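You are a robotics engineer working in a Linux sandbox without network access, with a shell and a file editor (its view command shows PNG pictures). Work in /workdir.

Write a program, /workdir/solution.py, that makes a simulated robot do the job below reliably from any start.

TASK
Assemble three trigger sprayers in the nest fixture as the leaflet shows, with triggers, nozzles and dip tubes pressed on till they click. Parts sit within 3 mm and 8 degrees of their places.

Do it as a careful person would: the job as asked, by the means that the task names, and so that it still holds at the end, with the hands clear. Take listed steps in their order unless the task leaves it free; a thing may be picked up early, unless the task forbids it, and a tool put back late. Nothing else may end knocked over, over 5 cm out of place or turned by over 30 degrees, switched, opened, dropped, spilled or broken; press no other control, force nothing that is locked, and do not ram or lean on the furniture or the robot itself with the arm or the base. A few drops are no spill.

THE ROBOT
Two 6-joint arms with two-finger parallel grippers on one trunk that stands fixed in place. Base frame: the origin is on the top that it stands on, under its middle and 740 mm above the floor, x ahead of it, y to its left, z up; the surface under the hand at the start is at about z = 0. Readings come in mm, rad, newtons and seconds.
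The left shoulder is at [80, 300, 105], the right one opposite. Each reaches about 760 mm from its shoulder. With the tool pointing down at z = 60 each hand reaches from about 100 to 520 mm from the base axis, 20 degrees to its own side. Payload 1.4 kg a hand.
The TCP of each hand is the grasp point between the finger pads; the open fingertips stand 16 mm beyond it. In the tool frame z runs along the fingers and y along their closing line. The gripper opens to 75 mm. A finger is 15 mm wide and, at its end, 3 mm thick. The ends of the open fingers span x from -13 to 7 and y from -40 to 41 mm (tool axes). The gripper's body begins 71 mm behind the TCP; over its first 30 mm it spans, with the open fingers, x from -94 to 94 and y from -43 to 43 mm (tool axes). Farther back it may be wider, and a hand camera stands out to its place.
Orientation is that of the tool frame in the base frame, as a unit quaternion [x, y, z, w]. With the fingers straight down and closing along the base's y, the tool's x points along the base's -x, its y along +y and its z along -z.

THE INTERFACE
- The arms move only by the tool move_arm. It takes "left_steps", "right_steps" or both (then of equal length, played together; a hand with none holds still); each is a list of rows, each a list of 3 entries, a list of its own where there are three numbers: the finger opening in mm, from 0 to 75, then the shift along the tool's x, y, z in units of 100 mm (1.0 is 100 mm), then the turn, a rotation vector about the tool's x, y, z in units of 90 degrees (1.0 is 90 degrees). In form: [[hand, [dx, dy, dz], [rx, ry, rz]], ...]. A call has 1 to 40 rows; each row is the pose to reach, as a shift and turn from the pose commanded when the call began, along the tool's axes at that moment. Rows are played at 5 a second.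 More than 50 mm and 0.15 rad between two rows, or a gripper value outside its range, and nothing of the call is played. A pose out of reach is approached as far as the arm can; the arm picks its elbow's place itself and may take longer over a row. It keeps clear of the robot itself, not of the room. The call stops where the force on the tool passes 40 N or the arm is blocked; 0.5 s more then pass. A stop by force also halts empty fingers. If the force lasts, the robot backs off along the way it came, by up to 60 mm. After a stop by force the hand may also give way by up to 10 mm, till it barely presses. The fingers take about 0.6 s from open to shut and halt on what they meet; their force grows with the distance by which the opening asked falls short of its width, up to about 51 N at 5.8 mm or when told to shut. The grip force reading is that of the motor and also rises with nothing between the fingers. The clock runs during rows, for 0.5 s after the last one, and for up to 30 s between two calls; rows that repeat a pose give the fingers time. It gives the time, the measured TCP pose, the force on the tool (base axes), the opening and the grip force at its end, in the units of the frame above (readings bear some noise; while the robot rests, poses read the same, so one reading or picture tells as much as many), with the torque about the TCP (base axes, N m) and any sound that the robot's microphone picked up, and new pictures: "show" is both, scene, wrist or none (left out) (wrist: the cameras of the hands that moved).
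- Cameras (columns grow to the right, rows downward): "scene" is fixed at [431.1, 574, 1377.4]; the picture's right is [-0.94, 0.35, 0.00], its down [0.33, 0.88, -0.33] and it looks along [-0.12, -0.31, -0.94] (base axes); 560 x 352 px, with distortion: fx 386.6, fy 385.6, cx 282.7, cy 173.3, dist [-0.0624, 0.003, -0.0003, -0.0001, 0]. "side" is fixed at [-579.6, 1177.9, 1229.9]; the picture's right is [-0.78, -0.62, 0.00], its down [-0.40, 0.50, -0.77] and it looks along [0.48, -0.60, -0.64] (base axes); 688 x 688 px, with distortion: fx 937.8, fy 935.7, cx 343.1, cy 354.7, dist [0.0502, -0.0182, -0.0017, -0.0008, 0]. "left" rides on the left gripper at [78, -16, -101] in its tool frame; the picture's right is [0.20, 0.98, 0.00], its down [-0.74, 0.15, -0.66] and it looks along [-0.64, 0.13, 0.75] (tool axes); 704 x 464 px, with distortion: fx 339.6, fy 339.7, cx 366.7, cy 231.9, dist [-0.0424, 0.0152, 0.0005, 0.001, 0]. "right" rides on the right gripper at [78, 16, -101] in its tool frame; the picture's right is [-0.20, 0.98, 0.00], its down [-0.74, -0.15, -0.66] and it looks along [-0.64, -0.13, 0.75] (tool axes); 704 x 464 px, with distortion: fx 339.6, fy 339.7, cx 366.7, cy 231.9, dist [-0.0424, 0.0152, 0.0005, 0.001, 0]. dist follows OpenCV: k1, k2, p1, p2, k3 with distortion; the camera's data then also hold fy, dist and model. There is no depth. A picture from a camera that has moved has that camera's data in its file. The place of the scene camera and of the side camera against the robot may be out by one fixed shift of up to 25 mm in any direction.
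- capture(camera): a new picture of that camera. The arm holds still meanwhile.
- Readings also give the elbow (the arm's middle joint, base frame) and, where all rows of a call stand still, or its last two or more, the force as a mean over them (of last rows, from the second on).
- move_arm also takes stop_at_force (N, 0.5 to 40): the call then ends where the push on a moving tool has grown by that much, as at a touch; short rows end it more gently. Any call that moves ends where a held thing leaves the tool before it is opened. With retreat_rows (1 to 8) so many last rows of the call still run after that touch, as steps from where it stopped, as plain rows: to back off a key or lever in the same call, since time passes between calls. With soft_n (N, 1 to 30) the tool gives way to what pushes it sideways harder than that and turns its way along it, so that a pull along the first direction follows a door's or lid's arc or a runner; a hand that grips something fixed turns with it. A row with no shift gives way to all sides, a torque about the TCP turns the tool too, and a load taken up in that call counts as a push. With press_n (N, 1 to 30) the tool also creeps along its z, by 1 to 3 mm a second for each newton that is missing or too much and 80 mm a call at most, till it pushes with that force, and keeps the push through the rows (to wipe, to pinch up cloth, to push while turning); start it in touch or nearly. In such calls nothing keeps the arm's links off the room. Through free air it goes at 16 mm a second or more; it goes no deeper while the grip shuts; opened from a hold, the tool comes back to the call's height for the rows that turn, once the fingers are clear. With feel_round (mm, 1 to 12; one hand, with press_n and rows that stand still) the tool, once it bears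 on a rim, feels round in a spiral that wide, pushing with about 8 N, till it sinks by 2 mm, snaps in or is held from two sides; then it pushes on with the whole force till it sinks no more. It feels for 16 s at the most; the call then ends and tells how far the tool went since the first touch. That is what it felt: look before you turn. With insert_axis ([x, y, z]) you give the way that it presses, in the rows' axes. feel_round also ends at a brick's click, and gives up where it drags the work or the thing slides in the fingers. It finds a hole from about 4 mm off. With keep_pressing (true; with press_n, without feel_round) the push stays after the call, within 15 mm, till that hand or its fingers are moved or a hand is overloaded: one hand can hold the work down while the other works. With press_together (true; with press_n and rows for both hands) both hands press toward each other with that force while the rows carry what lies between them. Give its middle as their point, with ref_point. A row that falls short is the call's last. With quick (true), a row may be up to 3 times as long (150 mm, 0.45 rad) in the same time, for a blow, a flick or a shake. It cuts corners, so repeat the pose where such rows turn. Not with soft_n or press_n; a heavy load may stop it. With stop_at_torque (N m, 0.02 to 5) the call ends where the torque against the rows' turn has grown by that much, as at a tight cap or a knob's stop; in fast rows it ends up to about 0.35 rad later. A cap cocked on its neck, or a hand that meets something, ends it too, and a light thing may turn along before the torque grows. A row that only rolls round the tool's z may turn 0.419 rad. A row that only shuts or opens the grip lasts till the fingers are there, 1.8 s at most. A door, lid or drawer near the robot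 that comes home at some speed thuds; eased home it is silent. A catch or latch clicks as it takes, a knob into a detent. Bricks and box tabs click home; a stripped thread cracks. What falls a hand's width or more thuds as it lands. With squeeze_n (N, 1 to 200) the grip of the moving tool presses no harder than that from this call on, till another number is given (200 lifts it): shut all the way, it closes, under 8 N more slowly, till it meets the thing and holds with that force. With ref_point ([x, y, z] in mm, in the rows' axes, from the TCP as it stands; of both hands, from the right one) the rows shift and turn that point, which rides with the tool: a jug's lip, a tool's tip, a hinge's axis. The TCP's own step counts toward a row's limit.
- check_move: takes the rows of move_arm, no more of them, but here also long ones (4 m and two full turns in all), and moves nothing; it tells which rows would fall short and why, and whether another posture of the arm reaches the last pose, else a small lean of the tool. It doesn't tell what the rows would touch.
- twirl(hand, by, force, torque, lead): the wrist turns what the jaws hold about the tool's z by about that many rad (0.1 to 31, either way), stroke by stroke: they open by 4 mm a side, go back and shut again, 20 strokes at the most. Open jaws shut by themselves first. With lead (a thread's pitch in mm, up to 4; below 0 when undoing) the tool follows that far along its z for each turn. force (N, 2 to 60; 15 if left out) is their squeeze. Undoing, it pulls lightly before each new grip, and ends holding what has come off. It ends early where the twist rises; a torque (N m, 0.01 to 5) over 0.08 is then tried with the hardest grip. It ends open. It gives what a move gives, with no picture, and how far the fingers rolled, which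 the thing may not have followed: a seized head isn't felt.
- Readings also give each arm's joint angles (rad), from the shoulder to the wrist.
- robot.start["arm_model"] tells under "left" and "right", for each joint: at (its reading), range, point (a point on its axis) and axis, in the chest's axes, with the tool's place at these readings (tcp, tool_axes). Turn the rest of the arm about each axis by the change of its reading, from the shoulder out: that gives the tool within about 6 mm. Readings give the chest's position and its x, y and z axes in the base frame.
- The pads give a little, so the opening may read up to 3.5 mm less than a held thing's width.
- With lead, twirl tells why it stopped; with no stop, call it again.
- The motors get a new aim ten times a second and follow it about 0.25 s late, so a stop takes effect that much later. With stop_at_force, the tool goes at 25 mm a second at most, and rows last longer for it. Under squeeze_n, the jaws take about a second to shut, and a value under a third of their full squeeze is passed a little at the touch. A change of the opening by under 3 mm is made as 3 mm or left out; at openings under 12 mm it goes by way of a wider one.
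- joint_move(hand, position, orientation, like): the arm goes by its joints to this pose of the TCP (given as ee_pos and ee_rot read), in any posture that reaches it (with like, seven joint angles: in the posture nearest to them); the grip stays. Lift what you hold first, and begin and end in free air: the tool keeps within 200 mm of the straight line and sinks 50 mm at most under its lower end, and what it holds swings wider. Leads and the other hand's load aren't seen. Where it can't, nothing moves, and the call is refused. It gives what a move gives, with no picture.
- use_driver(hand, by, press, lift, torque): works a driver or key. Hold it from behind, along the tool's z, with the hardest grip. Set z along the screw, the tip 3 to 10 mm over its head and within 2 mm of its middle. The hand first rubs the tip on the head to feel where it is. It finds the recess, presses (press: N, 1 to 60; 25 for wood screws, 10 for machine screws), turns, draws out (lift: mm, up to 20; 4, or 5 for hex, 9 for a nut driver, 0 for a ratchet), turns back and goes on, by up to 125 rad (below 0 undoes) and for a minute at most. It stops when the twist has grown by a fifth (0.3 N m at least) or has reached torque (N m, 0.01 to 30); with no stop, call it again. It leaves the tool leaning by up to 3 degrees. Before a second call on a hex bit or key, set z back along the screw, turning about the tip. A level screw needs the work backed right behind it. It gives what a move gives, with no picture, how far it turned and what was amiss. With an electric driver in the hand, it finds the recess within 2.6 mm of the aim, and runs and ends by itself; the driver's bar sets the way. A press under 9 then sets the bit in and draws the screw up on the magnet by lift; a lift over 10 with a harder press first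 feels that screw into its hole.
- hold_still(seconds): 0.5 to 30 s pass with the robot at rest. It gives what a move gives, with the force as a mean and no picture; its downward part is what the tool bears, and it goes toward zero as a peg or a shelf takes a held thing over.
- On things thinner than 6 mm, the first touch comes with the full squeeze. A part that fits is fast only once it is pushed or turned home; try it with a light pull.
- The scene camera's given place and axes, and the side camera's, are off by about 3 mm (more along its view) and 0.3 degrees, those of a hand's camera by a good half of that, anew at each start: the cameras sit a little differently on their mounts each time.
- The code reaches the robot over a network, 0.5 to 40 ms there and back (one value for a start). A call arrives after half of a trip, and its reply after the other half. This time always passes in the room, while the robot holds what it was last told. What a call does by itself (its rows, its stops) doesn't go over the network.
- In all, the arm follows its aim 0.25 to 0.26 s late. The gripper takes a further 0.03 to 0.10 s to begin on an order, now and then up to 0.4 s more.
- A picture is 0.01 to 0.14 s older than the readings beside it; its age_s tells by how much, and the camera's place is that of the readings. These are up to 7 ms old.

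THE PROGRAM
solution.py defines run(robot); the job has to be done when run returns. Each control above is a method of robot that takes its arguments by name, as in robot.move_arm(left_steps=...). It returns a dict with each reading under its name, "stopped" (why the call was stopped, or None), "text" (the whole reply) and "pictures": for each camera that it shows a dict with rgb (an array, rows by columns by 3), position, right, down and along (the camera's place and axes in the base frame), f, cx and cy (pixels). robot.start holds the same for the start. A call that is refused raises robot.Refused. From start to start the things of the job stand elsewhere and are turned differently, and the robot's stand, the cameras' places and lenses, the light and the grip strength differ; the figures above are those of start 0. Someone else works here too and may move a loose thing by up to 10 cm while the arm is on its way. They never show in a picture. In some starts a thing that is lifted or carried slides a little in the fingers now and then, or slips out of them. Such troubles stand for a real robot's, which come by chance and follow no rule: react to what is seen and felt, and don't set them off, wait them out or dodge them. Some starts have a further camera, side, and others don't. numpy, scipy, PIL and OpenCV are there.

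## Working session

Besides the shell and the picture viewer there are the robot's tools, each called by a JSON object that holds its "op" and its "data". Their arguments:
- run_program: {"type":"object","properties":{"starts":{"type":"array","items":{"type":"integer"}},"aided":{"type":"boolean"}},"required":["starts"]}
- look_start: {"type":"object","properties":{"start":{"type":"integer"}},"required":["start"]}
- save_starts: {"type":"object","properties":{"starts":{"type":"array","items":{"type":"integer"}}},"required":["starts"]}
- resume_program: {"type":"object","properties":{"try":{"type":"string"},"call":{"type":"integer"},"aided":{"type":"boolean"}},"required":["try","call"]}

Start 0 reads:
t: 0.0
left_ee_pos: [399.2, 296.1, 130.2]
left_ee_rot: [-0.004, 1.0, -0.005, 0.003]
left_wrist_force: [-1.0, -0.3, -0.3]
left_ft_torque: [0.02, -0.04, 0.01]
left_width: 75.0
left_finger_force: 0.1
left_joint angles: [0.003, 0.435, 0.0, 1.272, 1.429, 1.56, 0.012]
left_elbow: [191.0, 299.0, 345.0]
right_ee_pos: [399.5, -297.5, 130.8]
right_ee_rot: [-0.004, 1.0, 0.003, 0.003]
right_wrist_force: [-0.8, -0.1, -0.4]
right_ft_torque: [-0.01, -0.02, 0.01]
right_width: 75.0
right_finger_force: 0.0
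right_joint angles: [0.003, 0.435, 0.0, 1.269, 1.431, 1.564, -0.005]
right_elbow: [191.1, -299.1, 344.1]
chest position: [0.1, -0.0, 104.9]
chest axes: [[1.0, 0.0, 0.0], [0.0, 1.0, 0.0], [0.0, 0.0, 1.0]]
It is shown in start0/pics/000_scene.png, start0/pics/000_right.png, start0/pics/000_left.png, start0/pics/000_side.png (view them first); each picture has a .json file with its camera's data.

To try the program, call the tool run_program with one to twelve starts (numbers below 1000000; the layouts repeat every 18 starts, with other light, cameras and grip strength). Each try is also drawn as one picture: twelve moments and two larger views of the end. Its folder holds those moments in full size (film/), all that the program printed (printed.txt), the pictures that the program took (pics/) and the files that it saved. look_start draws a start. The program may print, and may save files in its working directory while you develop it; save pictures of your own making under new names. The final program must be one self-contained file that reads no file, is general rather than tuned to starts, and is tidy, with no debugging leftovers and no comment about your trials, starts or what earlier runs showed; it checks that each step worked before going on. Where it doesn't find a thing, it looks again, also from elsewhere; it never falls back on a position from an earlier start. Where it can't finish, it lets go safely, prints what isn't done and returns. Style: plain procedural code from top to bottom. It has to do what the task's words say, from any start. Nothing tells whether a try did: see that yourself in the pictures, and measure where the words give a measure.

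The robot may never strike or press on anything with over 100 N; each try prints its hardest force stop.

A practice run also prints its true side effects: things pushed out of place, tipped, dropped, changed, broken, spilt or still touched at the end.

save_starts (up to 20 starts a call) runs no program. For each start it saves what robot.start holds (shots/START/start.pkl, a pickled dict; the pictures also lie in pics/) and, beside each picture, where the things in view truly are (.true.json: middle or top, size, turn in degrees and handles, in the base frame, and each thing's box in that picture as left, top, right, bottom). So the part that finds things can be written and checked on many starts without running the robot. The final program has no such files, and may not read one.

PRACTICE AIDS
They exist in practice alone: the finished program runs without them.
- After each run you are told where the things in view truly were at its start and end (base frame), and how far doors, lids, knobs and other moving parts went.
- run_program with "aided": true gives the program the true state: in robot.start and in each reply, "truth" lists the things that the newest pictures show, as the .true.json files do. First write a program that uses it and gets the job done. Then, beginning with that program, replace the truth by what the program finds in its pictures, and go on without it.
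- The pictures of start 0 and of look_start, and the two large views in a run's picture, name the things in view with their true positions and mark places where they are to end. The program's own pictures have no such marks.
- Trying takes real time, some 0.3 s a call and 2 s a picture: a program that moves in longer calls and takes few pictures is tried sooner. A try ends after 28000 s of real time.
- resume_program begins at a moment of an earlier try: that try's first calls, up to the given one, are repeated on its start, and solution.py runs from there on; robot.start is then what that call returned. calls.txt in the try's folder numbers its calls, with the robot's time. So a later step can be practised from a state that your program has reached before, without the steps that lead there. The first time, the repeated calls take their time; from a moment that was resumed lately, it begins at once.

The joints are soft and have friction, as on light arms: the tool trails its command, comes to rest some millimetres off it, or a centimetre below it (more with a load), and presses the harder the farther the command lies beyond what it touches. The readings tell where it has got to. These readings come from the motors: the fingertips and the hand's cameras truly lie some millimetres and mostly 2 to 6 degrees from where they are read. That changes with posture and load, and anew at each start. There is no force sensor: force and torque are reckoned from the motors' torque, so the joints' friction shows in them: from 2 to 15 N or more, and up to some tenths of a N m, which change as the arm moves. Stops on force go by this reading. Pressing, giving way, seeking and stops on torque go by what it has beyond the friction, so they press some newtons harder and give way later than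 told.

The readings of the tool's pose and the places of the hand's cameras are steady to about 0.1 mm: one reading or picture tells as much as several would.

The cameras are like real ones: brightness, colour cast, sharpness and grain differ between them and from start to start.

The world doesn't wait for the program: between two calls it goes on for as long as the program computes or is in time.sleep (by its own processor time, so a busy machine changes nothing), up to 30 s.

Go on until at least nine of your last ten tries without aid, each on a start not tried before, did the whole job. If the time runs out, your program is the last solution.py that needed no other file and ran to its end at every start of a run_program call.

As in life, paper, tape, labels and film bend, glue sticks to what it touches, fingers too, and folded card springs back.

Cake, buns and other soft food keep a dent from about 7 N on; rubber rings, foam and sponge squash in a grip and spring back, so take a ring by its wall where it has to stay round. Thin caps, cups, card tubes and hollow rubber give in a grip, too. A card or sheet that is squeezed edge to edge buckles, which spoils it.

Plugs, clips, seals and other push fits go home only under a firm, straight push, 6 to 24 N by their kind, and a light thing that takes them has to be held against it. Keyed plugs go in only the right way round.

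```bash
cd /workdir && ls -laR . | head -50 && cat start0/pics/*.json; nproc; free -g; python3 -c "import cv2, scipy, numpy; print(cv2.__version__, scipy.__version__, numpy.__version__)"; pip list 2>/dev/null
```

```text
.:
total 16
drwxr-xr-x  4 agent agent 4096 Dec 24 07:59 .
drwxr-xr-x 22 root  root  4096 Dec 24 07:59 ..
drwxr-xr-x  2 agent agent 4096 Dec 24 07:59 pics
drwxr-xr-x  3 agent agent 4096 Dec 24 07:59 start0

./pics:
total 8
drwxr-xr-x 2 agent agent 4096 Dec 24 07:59 .
drwxr-xr-x 4 agent agent 4096 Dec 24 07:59 ..

./start0:
total 12
drwxr-xr-x 3 agent agent 4096 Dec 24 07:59 .
drwxr-xr-x 4 agent agent 4096 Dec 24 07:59 ..
drwxr-xr-x 2 agent agent 4096 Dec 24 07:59 pics

./start0/pics:
total 1716
drwxr-xr-x 2 agent agent   4096 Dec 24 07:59 .
drwxr-xr-x 3 agent agent   4096 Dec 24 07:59 ..
-rw-r--r-- 1 agent agent    270 Jan  1  1970 000_left.json
-rw-r--r-- 1 agent agent 482665 Jan  1  1970 000_left.png
-rw-r--r-- 1 agent agent    273 Jan  1  1970 000_right.json
-rw-r--r-- 1 agent agent 332592 Jan  1  1970 000_right.png
-rw-r--r-- 1 agent agent    273 Jan  1  1970 000_scene.json
-rw-r--r-- 1 agent agent 278113 Jan  1  1970 000_scene.png
-rw-r--r-- 1 agent agent    279 Jan  1  1970 000_side.json
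-rw-r--r-- 1 agent agent 634308 Jan  1  1970 000_side.png
{"position": [322.2, 280.7, 231.3], "right": [-0.21, 0.9776, -0.0119], "down": [0.7337, 0.1655, 0.6591], "along": [0.6463, 0.1297, -0.752], "f": 339.6, "cx": 366.7, "cy": 231.9, "fy": 339.7, "dist": [-0.0424, 0.0152, 0.0005, 0.001, 0], "model": "radial", "age_s": 0.094}{"position": [320.7, -282.5, 232.0], "right": [0.195, 0.9808, 0.0073], "down": [0.7356, -0.1512, 0.6603], "along": [0.6487, -0.1233, -0.7509], "f": 339.6, "cx": 366.7, "cy": 231.9, "fy": 339.7, "dist": [-0.0424, 0.0152, 0.0005, 0.001, 0], "model": "radial", "age_s": 0.098}{"position": [431.1, 574.0, 1377.4], "right": [-0.9367, 0.35, 0.0], "down": [0.3305, 0.8844, -0.3297], "along": [-0.1154, -0.3088, -0.9441], "f": 386.6, "cx": 282.7, "cy": 173.3, "fy": 385.6, "dist": [-0.0624, 0.003, -0.0003, -0.0001, 0], "model": "radial", "age_s": 0.111}{"position": [-579.6, 1177.9, 1229.9], "right": [-0.7829, -0.6222, 0.0], "down": [-0.3989, 0.5019, -0.7675], "along": [0.4775, -0.6008, -0.6411], "f": 937.8, "cx": 343.1, "cy": 354.7, "fy": 935.7, "dist": [0.0502, -0.0182, -0.0017, -0.0008, 0], "model": "radial", "age_s": 0.097}2
               total        used        free      shared  buff/cache   available
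Mem:               3           0           3           0           0           3
Swap:              0           0           0
4.12.0 1.16.1 2.3.5
```

View /workdir/start0/pics/000_scene.png

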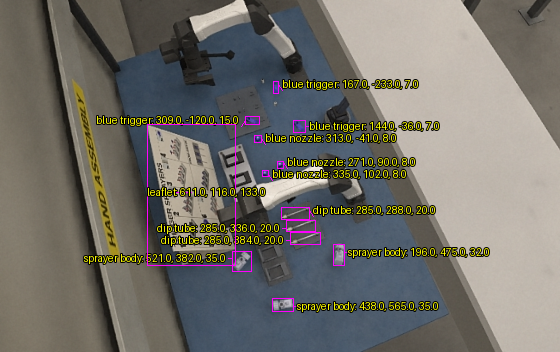

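View /workdir/start0/pics/000_right.png

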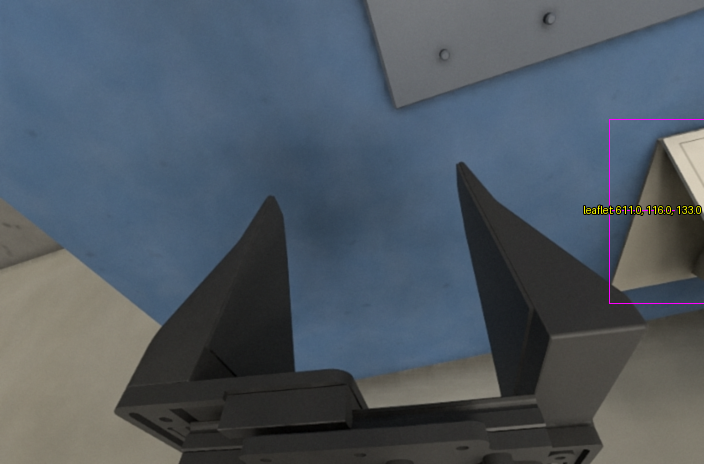

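View /workdir/start0/pics/000_left.png

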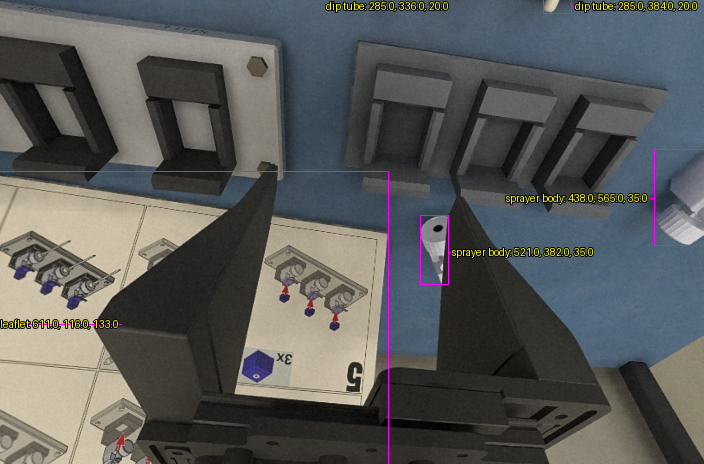

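View /workdir/start0/pics/000_side.png

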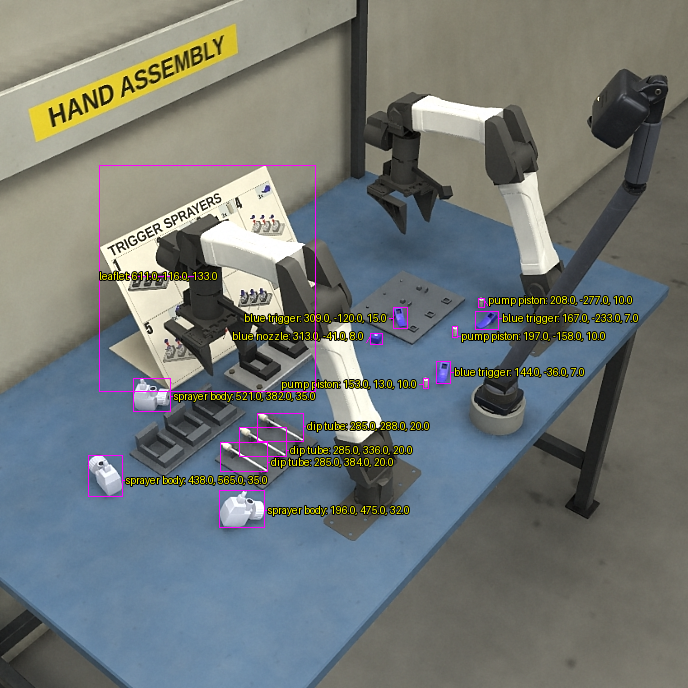

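{"op": "save_starts", "data": {"starts": [0,1,2,3,4,5,6,7,8,9,10,11,12,13,14,15,16,17]}}

```text
shots/0: start.pkl, pics/000_scene.true.json, pics/000_right.true.json, pics/000_left.true.json, pics/000_side.true.json
shots/1: start.pkl, pics/000_scene.true.json, pics/000_right.true.json, pics/000_left.true.json, pics/000_side.true.json
shots/2: start.pkl, pics/000_scene.true.json, pics/000_right.true.json, pics/000_left.true.json, pics/000_side.true.json
shots/3: start.pkl, pics/000_scene.true.json, pics/000_right.true.json, pics/000_left.true.json, pics/000_side.true.json
shots/4: start.pkl, pics/000_scene.true.json, pics/000_right.true.json, pics/000_left.true.json, pics/000_side.true.json
shots/5: start.pkl, pics/000_scene.true.json, pics/000_right.true.json, pics/000_left.true.json, pics/000_side.true.json
shots/6: start.pkl, pics/000_scene.true.json, pics/000_right.true.json, pics/000_left.true.json, pics/000_side.true.json
shots/7: start.pkl, pics/000_scene.true.json, pics/000_right.true.json, pics/000_left.true.json, pics/000_side.true.json
shots/8: start.pkl, pics/000_scene.true.json, pics/000_right.true.json, pics/000_left.true.json, pics/000_side.true.json
shots/9: start.pkl, pics/000_scene.true.json, pics/000_right.true.json, pics/000_left.true.json, pics/000_side.true.json
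shots/10: start.pkl, pics/000_scene.true.json, pics/000_right.true.json, pics/000_left.true.json, pics/000_side.true.json
shots/11: start.pkl, pics/000_scene.true.json, pics/000_right.true.json, pics/000_left.true.json, pics/000_side.true.json
shots/12: start.pkl, pics/000_scene.true.json, pics/000_right.true.json, pics/000_left.true.json, pics/000_side.true.json
shots/13: start.pkl, pics/000_scene.true.json, pics/000_right.true.json, pics/000_left.true.json, pics/000_side.true.json
shots/14: start.pkl, pics/000_scene.true.json, pics/000_right.true.json, pics/000_left.true.json, pics/000_side.true.json
shots/15: start.pkl, pics/000_scene.true.json, pics/000_right.true.json, pics/000_left.true.json, pics/000_side.true.json
shots/16: start.pkl, pics/000_scene.true.json, pics/000_right.true.json, pics/000_left.true.json, pics/000_side.true.json
shots/17: start.pkl, pics/000_scene.true.json, pics/000_right.true.json, pics/000_left.true.json, pics/000_side.true.json
```

{"op": "look_start", "data": {"start": 1}}

```text
t: 0.0
left_ee_pos: [399.9, 296.4, 124.1]
left_ee_rot: [-0.004, 1.0, -0.004, 0.004]
left_wrist_force: [-0.9, -0.1, 0.0]
left_ft_torque: [-0.03, 0.0, 0.01]
left_width: 74.9
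left_finger_force: 0.1
left_joint angles: [0.005, 0.431, 0.0, 1.302, 1.4, 1.562, 0.014]
left_elbow: [190.1, 299.2, 345.1]
right_ee_pos: [399.9, -296.5, 130.7]
right_ee_rot: [0.004, 1.0, 0.004, 0.004]
right_wrist_force: [-0.5, 0.0, 0.6]
right_ft_torque: [0.0, 0.0, 0.05]
right_width: 74.9
right_finger_force: 0.0
right_joint angles: [0.005, 0.435, 0.0, 1.271, 1.429, 1.562, 0.012]
right_elbow: [191.0, -299.2, 345.0]
chest position: [-0.0, 0.0, 104.9]
chest axes: [[1.0, 0.0, 0.0], [0.0, 1.0, 0.0], [0.0, 0.0, 1.0]]
pictures: runs/002_start1/pics/000_scene.png, runs/002_start1/pics/000_right.png, runs/002_start1/pics/000_left.png, runs/002_start1/pics/000_side.png
```

```bash
cd /workdir && ls shots/0 shots/0/pics; cat shots/0/pics/000_side.true.json; echo; cat shots/0/pics/000_scene.true.json; echo; cat shots/0/pics/000_left.true.json; python3 -c "
import pickle
d=pickle.load(open('shots/0/start.pkl','rb'))
for k,v in d.items():
    if k!='pictures': print(k,v)
for k,v in d['pictures'].items(): print(k,{a:(b if a!='rgb' else b.shape) for a,b in v.items()})
"
```

```text
shots/0:
pics
start.pkl

shots/0/pics:
000_left.json
000_left.png
000_left.true.json
000_right.json
000_right.png
000_right.true.json
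000_scene.json
000_scene.png
000_scene.true.json
000_side.json
000_side.png
000_side.true.json
{"time_s": 0.0, "things": [{"name": "sprayer body", "centre": [438.0, 565.0, 35.0], "size": [31.0, 63.0, 70.0], "yaw": 78.0, "tilt": 0, "foot_top_z": [0.0, 70.0], "box": [88, 455, 122, 496]}, {"name": "pump piston", "centre": [153.0, 13.0, 10.0], "size": [10.0, 10.0, 20.0], "yaw": 55.0, "tilt": 0, "foot_top_z": [0.0, 20.0], "box": [423, 378, 428, 388]}, {"name": "sprayer body", "centre": [196.0, 475.0, 32.0], "size": [31.0, 63.0, 70.0], "yaw": -29.0, "tilt": 27, "foot_top_z": [-13.0, 78.0], "box": [219, 490, 264, 527]}, {"name": "pump piston", "centre": [197.0, -158.0, 10.0], "size": [10.0, 10.0, 20.0], "yaw": 154.0, "tilt": 0, "foot_top_z": [0.0, 20.0], "box": [452, 326, 457, 337]}, {"name": "sprayer body", "centre": [521.0, 382.0, 35.0], "size": [31.0, 63.0, 70.0], "yaw": -60.0, "tilt": 0, "foot_top_z": [0.0, 70.0], "box": [133, 378, 170, 411]}, {"name": "pump piston", "centre": [208.0, -277.0, 10.0], "size": [10.0, 10.0, 20.0], "yaw": 22.0, "tilt": 0, "foot_top_z": [0.0, 20.0], "box": [478, 298, 484, 307]}, {"name": "blue trigger", "centre": [309.0, -120.0, 15.0], "size": [17.0, 46.0, 26.0], "yaw": -128.0, "tilt": 33, "foot_top_z": [-8.0, 39.0], "box": [393, 307, 407, 328]}, {"name": "blue nozzle", "centre": [313.0, -41.0, 8.0], "size": [17.0, 17.0, 16.0], "yaw": -167.0, "tilt": 0, "foot_top_z": [0.0, 16.0], "box": [370, 333, 382, 344]}, {"name": "dip tube", "centre": [285.0, 384.0, 20.0], "size": [12.0, 12.0, 109.0], "yaw": -90.0, "tilt": 90, "foot_top_z": [13.0, 27.0], "box": [220, 442, 267, 471]}, {"name": "blue trigger", "centre": [167.0, -233.0, 7.0], "size": [17.0, 46.0, 26.0], "yaw": 168.0, "tilt": 33, "foot_top_z": [-16.0, 31.0], "box": [475, 311, 498, 329]}, {"name":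 "blue nozzle", "centre": [271.0, 90.0, 8.0], "size": [17.0, 17.0, 16.0], "yaw": 3.0, "tilt": 0, "foot_top_z": [0.0, 16.0]}, {"name": "dip tube", "centre": [285.0, 336.0, 20.0], "size": [12.0, 12.0, 109.0], "yaw": -90.0, "tilt": 90, "foot_top_z": [13.0, 27.0], "box": [239, 427, 286, 456]}, {"name": "blue trigger", "centre": [144.0, -36.0, 7.0], "size": [17.0, 46.0, 26.0], "yaw": -158.0, "tilt": 33, "foot_top_z": [-16.0, 31.0], "box": [436, 361, 450, 383]}, {"name": "blue nozzle", "centre": [335.0, 102.0, 8.0], "size": [17.0, 17.0, 16.0], "yaw": 151.0, "tilt": 0, "foot_top_z": [0.0, 16.0]}, {"name": "dip tube", "centre": [285.0, 288.0, 20.0], "size": [12.0, 12.0, 109.0], "yaw": -90.0, "tilt": 90, "foot_top_z": [13.0, 27.0], "box": [257, 413, 303, 441]}, {"name": "leaflet", "centre": [611.0, 116.0, 133.0], "size": [420.0, 193.0, 265.0], "yaw": -94.0, "tilt": 0, "foot_top_z": [0.0, 265.0], "box": [99, 165, 315, 391]}]}
{"time_s": 0.0, "things": [{"name": "sprayer body", "centre": [438.0, 565.0, 35.0], "size": [31.0, 63.0, 70.0], "yaw": 78.0, "tilt": 0, "foot_top_z": [0.0, 70.0], "box": [272, 298, 293, 311]}, {"name": "pump piston", "centre": [153.0, 13.0, 10.0], "size": [10.0, 10.0, 20.0], "yaw": 55.0, "tilt": 0, "foot_top_z": [0.0, 20.0]}, {"name": "sprayer body", "centre": [196.0, 475.0, 32.0], "size": [31.0, 63.0, 70.0], "yaw": -29.0, "tilt": 27, "foot_top_z": [-13.0, 78.0], "box": [333, 244, 344, 265]}, {"name": "pump piston", "centre": [197.0, -158.0, 10.0], "size": [10.0, 10.0, 20.0], "yaw": 154.0, "tilt": 0, "foot_top_z": [0.0, 20.0]}, {"name": "sprayer body", "centre": [521.0, 382.0, 35.0], "size": [31.0, 63.0, 70.0], "yaw": -60.0, "tilt": 0, "foot_top_z": [0.0, 70.0], "box": [232, 251, 251, 271]}, {"name": "pump piston", "centre": [208.0, -277.0, 10.0], "size": [10.0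, 10.0, 20.0], "yaw": 22.0, "tilt": 0, "foot_top_z": [0.0, 20.0]}, {"name": "blue trigger", "centre": [309.0, -120.0, 15.0], "size": [17.0, 46.0, 26.0], "yaw": -128.0, "tilt": 33, "foot_top_z": [-8.0, 39.0], "box": [245, 116, 259, 124]}, {"name": "blue nozzle", "centre": [313.0, -41.0, 8.0], "size": [17.0, 17.0, 16.0], "yaw": -167.0, "tilt": 0, "foot_top_z": [0.0, 16.0], "box": [254, 135, 261, 142]}, {"name": "dip tube", "centre": [285.0, 384.0, 20.0], "size": [12.0, 12.0, 109.0], "yaw": -90.0, "tilt": 90, "foot_top_z": [13.0, 27.0], "box": [290, 232, 320, 244]}, {"name": "blue trigger", "centre": [167.0, -233.0, 7.0], "size": [17.0, 46.0, 26.0], "yaw": 168.0, "tilt": 33, "foot_top_z": [-16.0, 31.0], "box": [273, 81, 278, 93]}, {"name": "blue nozzle", "centre": [271.0, 90.0, 8.0], "size": [17.0, 17.0, 16.0], "yaw": 3.0, "tilt": 0, "foot_top_z": [0.0, 16.0], "box": [277, 161, 283, 168]}, {"name": "dip tube", "centre": [285.0, 336.0, 20.0], "size": [12.0, 12.0, 109.0], "yaw": -90.0, "tilt": 90, "foot_top_z": [13.0, 27.0], "box": [286, 220, 315, 231]}, {"name": "blue trigger", "centre": [144.0, -36.0, 7.0], "size": [17.0, 46.0, 26.0], "yaw": -158.0, "tilt": 33, "foot_top_z": [-16.0, 31.0], "box": [293, 120, 305, 132]}, {"name": "blue nozzle", "centre": [335.0, 102.0, 8.0], "size": [17.0, 17.0, 16.0], "yaw": 151.0, "tilt": 0, "foot_top_z": [0.0, 16.0], "box": [262, 170, 268, 176]}, {"name": "dip tube", "centre": [285.0, 288.0, 20.0], "size": [12.0, 12.0, 109.0], "yaw": -90.0, "tilt": 90, "foot_top_z": [13.0, 27.0], "box": [281, 207, 309, 219]}, {"name": "leaflet", "centre": [611.0, 116.0, 133.0], "size": [420.0, 193.0, 265.0], "yaw": -94.0, "tilt": 0, "foot_top_z": [0.0, 265.0], "box": [147, 124, 235, 265]}]}
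{"time_s": 0.0, "things": [{"name": "sprayer body", "centre": [438.0, 565.0, 35.0], "size": [31.0, 63.0, 70.0], "yaw": 78.0, "tilt": 0, "foot_top_z": [0.0, 70.0], "box": [654, 149, 739, 245]}, {"name": "pump piston", "centre": [153.0, 13.0, 10.0], "size": [10.0, 10.0, 20.0], "yaw": 55.0, "tilt": 0, "foot_top_z": [0.0, 20.0]}, {"name": "sprayer body", "centre": [196.0, 475.0, 32.0], "size": [31.0, 63.0, 70.0], "yaw": -29.0, "tilt": 27, "foot_top_z": [-13.0, 78.0]}, {"name": "pump piston", "centre": [197.0, -158.0, 10.0], "size": [10.0, 10.0, 20.0], "yaw": 154.0, "tilt": 0, "foot_top_z": [0.0, 20.0]}, {"name": "sprayer body", "centre": [521.0, 382.0, 35.0], "size": [31.0, 63.0, 70.0], "yaw": -60.0, "tilt": 0, "foot_top_z": [0.0, 70.0], "box": [420, 215, 448, 284]}, {"name": "pump piston", "centre": [208.0, -277.0, 10.0], "size": [10.0, 10.0, 20.0], "yaw": 22.0, "tilt": 0, "foot_top_z": [0.0, 20.0]}, {"name": "blue trigger", "centre": [309.0, -120.0, 15.0], "size": [17.0, 46.0, 26.0], "yaw": -128.0, "tilt": 33, "foot_top_z": [-8.0, 39.0]}, {"name": "blue nozzle", "centre": [313.0, -41.0, 8.0], "size": [17.0, 17.0, 16.0], "yaw": -167.0, "tilt": 0, "foot_top_z": [0.0, 16.0]}, {"name": "dip tube", "centre": [285.0, 384.0, 20.0], "size": [12.0, 12.0, 109.0], "yaw": -90.0, "tilt": 90, "foot_top_z": [13.0, 27.0], "box": [543, -12, 571, 13]}, {"name": "blue trigger", "centre": [167.0, -233.0, 7.0], "size": [17.0, 46.0, 26.0], "yaw": 168.0, "tilt": 33, "foot_top_z": [-16.0, 31.0]}, {"name": "blue nozzle", "centre": [271.0, 90.0, 8.0], "size": [17.0, 17.0, 16.0], "yaw": 3.0, "tilt": 0, "foot_top_z": [0.0, 16.0]}, {"name": "dip tube", "centre": [285.0, 336.0, 20.0], "size": [12.0, 12.0, 109.0], "yaw": -90.0, "tilt": 90, "foot_top_z": [13.0, 27.0], "box": [455, -13, 469, -4]}, {"name":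 "blue trigger", "centre": [144.0, -36.0, 7.0], "size": [17.0, 46.0, 26.0], "yaw": -158.0, "tilt": 33, "foot_top_z": [-16.0, 31.0]}, {"name": "blue nozzle", "centre": [335.0, 102.0, 8.0], "size": [17.0, 17.0, 16.0], "yaw": 151.0, "tilt": 0, "foot_top_z": [0.0, 16.0]}, {"name": "dip tube", "centre": [285.0, 288.0, 20.0], "size": [12.0, 12.0, 109.0], "yaw": -90.0, "tilt": 90, "foot_top_z": [13.0, 27.0]}, {"name": "leaflet", "centre": [611.0, 116.0, 133.0], "size": [420.0, 193.0, 265.0], "yaw": -94.0, "tilt": 0, "foot_top_z": [0.0, 265.0], "box": [-4, 171, 388, 478]}]}stopped None
text t: 0.0
left_ee_pos: [399.2, 296.1, 130.2]
left_ee_rot: [-0.004, 1.0, -0.005, 0.003]
left_wrist_force: [-1.0, -0.3, -0.3]
left_ft_torque: [0.02, -0.04, 0.01]
left_width: 75.0
left_finger_force: 0.1
left_joint angles: [0.003, 0.435, 0.0, 1.272, 1.429, 1.56, 0.012]
left_elbow: [191.0, 299.0, 345.0]
right_ee_pos: [399.5, -297.5, 130.8]
right_ee_rot: [-0.004, 1.0, 0.003, 0.003]
right_wrist_force: [-0.8, -0.1, -0.4]
right_ft_torque: [-0.01, -0.02, 0.01]
right_width: 75.0
right_finger_force: 0.0
right_joint angles: [0.003, 0.435, 0.0, 1.269, 1.431, 1.564, -0.005]
right_elbow: [191.1, -299.1, 344.1]
chest position: [0.1, -0.0, 104.9]
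chest axes: [[1.0, 0.0, 0.0], [0.0, 1.0, 0.0], [0.0, 0.0, 1.0]]
t 0.0
left_ee_pos [399.2, 296.1, 130.2]
left_ee_rot [-0.004, 1.0, -0.005, 0.003]
left_wrist_force [-1.0, -0.3, -0.3]
left_ft_torque [0.02, -0.04, 0.01]
left_width 75.0
left_finger_force 0.1
left_joint angles [0.003, 0.435, 0.0, 1.272, 1.429, 1.56, 0.012]
left_elbow [191.0, 299.0, 345.0]
right_ee_pos [399.5, -297.5, 130.8]
right_ee_rot [-0.004, 1.0, 0.003, 0.003]
right_wrist_force [-0.8, -0.1, -0.4]
right_ft_torque [-0.01, -0.02, 0.01]
right_width 75.0
right_finger_force 0.0
right_joint angles [0.003, 0.435, 0.0, 1.269, 1.431, 1.564, -0.005]
right_elbow [191.1, -299.1, 344.1]
chest position [0.1, -0.0, 104.9]
chest axes [[1.0, 0.0, 0.0], [0.0, 1.0, 0.0], [0.0, 0.0, 1.0]]
arm_model {'left': {'at': [0.00436, 0.43424, 0.0, 1.27269, 1.42908, 1.56015, 0.01257], 'range': [[-2.58309, 3.01942], [-1.53589, 2.05949], [0.0, 0.0], [0.03491, 3.05433], [-1.53589, 1.53589], [0.03491, 3.10669], [-2.05949, 2.05949]], 'point': [[60.0, 300.0, -40.9], [80.0, 299.9, 0.0], [80.0, 299.9, 0.0], [191.1, 299.4, 239.5], [441.9, 298.3, 265.7], [481.9, 298.2, 192.0], [442.6, 298.0, 156.4]], 'axis': [[0.0, 0.0, -1.0], [0.0043, 1.0, 0.0], [0.0, 0.0, 0.0], [0.0043, 1.0, 0.0], [0.0043, 1.0, 0.0], [1.0, -0.0043, 0.0056], [-0.0056, 0.0106, 0.9999]], 'slides': [False, False, False, False, False, False, False], 'tcp': [399.3, 296.2, 25.2], 'tool_axes': [[-1.0, -0.0082, -0.0055], [-0.0081, 0.9999, -0.0107], [0.0056, -0.0106, -0.9999]]}, 'right': {'at': [0.00419, 0.43494, 0.0, 1.26955, 1.43082, 1.56416, -0.00454], 'range': [[-2.58309, 3.01942], [-1.53589, 2.05949], [0.0, 0.0], [0.03491, 3.05433], [-1.53589, 1.53589], [0.03491, 3.10669], [-2.05949, 2.05949]], 'point': [[60.0, -300.0, -40.9], [80.0, -299.9, 0.0], [80.0, -299.9, 0.0], [191.3, -299.4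, 239.4], [442.1, -298.4, 266.2], [482.0, -298.2, 192.5], [442.7, -298.2, 156.9]], 'axis': [[0.0, 0.0, 1.0], [-0.0042, 1.0, 0.0], [0.0, 0.0, 0.0], [-0.0042, 1.0, 0.0], [-0.0042, 1.0, 0.0], [-1.0, -0.0042, -0.0062], [0.0062, 0.0066, -1.0]], 'slides': [False, False, False, False, False, False, False], 'tcp': [399.6, -297.7, 25.7], 'tool_axes': [[-0.9999, -0.0086, -0.0063], [-0.0087, 0.9999, 0.0066], [0.0062, 0.0066, -1.0]]}}
scene {'position': array([ 431.1,  574. , 1377.4]), 'right': array([-0.9367,  0.35  ,  0.    ]), 'down': array([ 0.3305,  0.8844, -0.3297]), 'along': array([-0.1154, -0.3088, -0.9441]), 'f': 386.6, 'cx': 282.7, 'cy': 173.3, 'fy': 385.6, 'dist': array([-0.0624,  0.003 , -0.0003, -0.0001,  0.    ]), 'model': 'radial', 'age_s': 0.111, 'rgb': (352, 560, 3)}
right {'position': array([ 320.7, -282.5,  232. ]), 'right': array([0.195 , 0.9808, 0.0073]), 'down': array([ 0.7356, -0.1512,  0.6603]), 'along': array([ 0.6487, -0.1233, -0.7509]), 'f': 339.6, 'cx': 366.7, 'cy': 231.9, 'fy': 339.7, 'dist': array([-0.0424,  0.0152,  0.0005,  0.001 ,  0.    ]), 'model': 'radial', 'age_s': 0.098, 'rgb': (464, 704, 3)}
left {'position': array([322.2, 280.7, 231.3]), 'right': array([-0.21  ,  0.9776, -0.0119]), 'down': array([0.7337, 0.1655, 0.6591]), 'along': array([ 0.6463,  0.1297, -0.752 ]), 'f': 339.6, 'cx': 366.7, 'cy': 231.9, 'fy': 339.7, 'dist': array([-0.0424,  0.0152,  0.0005,  0.001 ,  0.    ]), 'model': 'radial', 'age_s': 0.094, 'rgb': (464, 704, 3)}
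side {'position': array([-579.6, 1177.9, 1229.9]), 'right': array([-0.7829, -0.6222,  0.    ]), 'down': array([-0.3989,  0.5019, -0.7675]), 'along': array([ 0.4775, -0.6008, -0.6411]), 'f': 937.8, 'cx': 343.1, 'cy': 354.7, 'fy': 935.7, 'dist': array([ 0.0502, -0.0182, -0.0017, -0.0008,  0.    ]), 'model': 'radial', 'age_s': 0.097, 'rgb': (688, 688, 3)}
```

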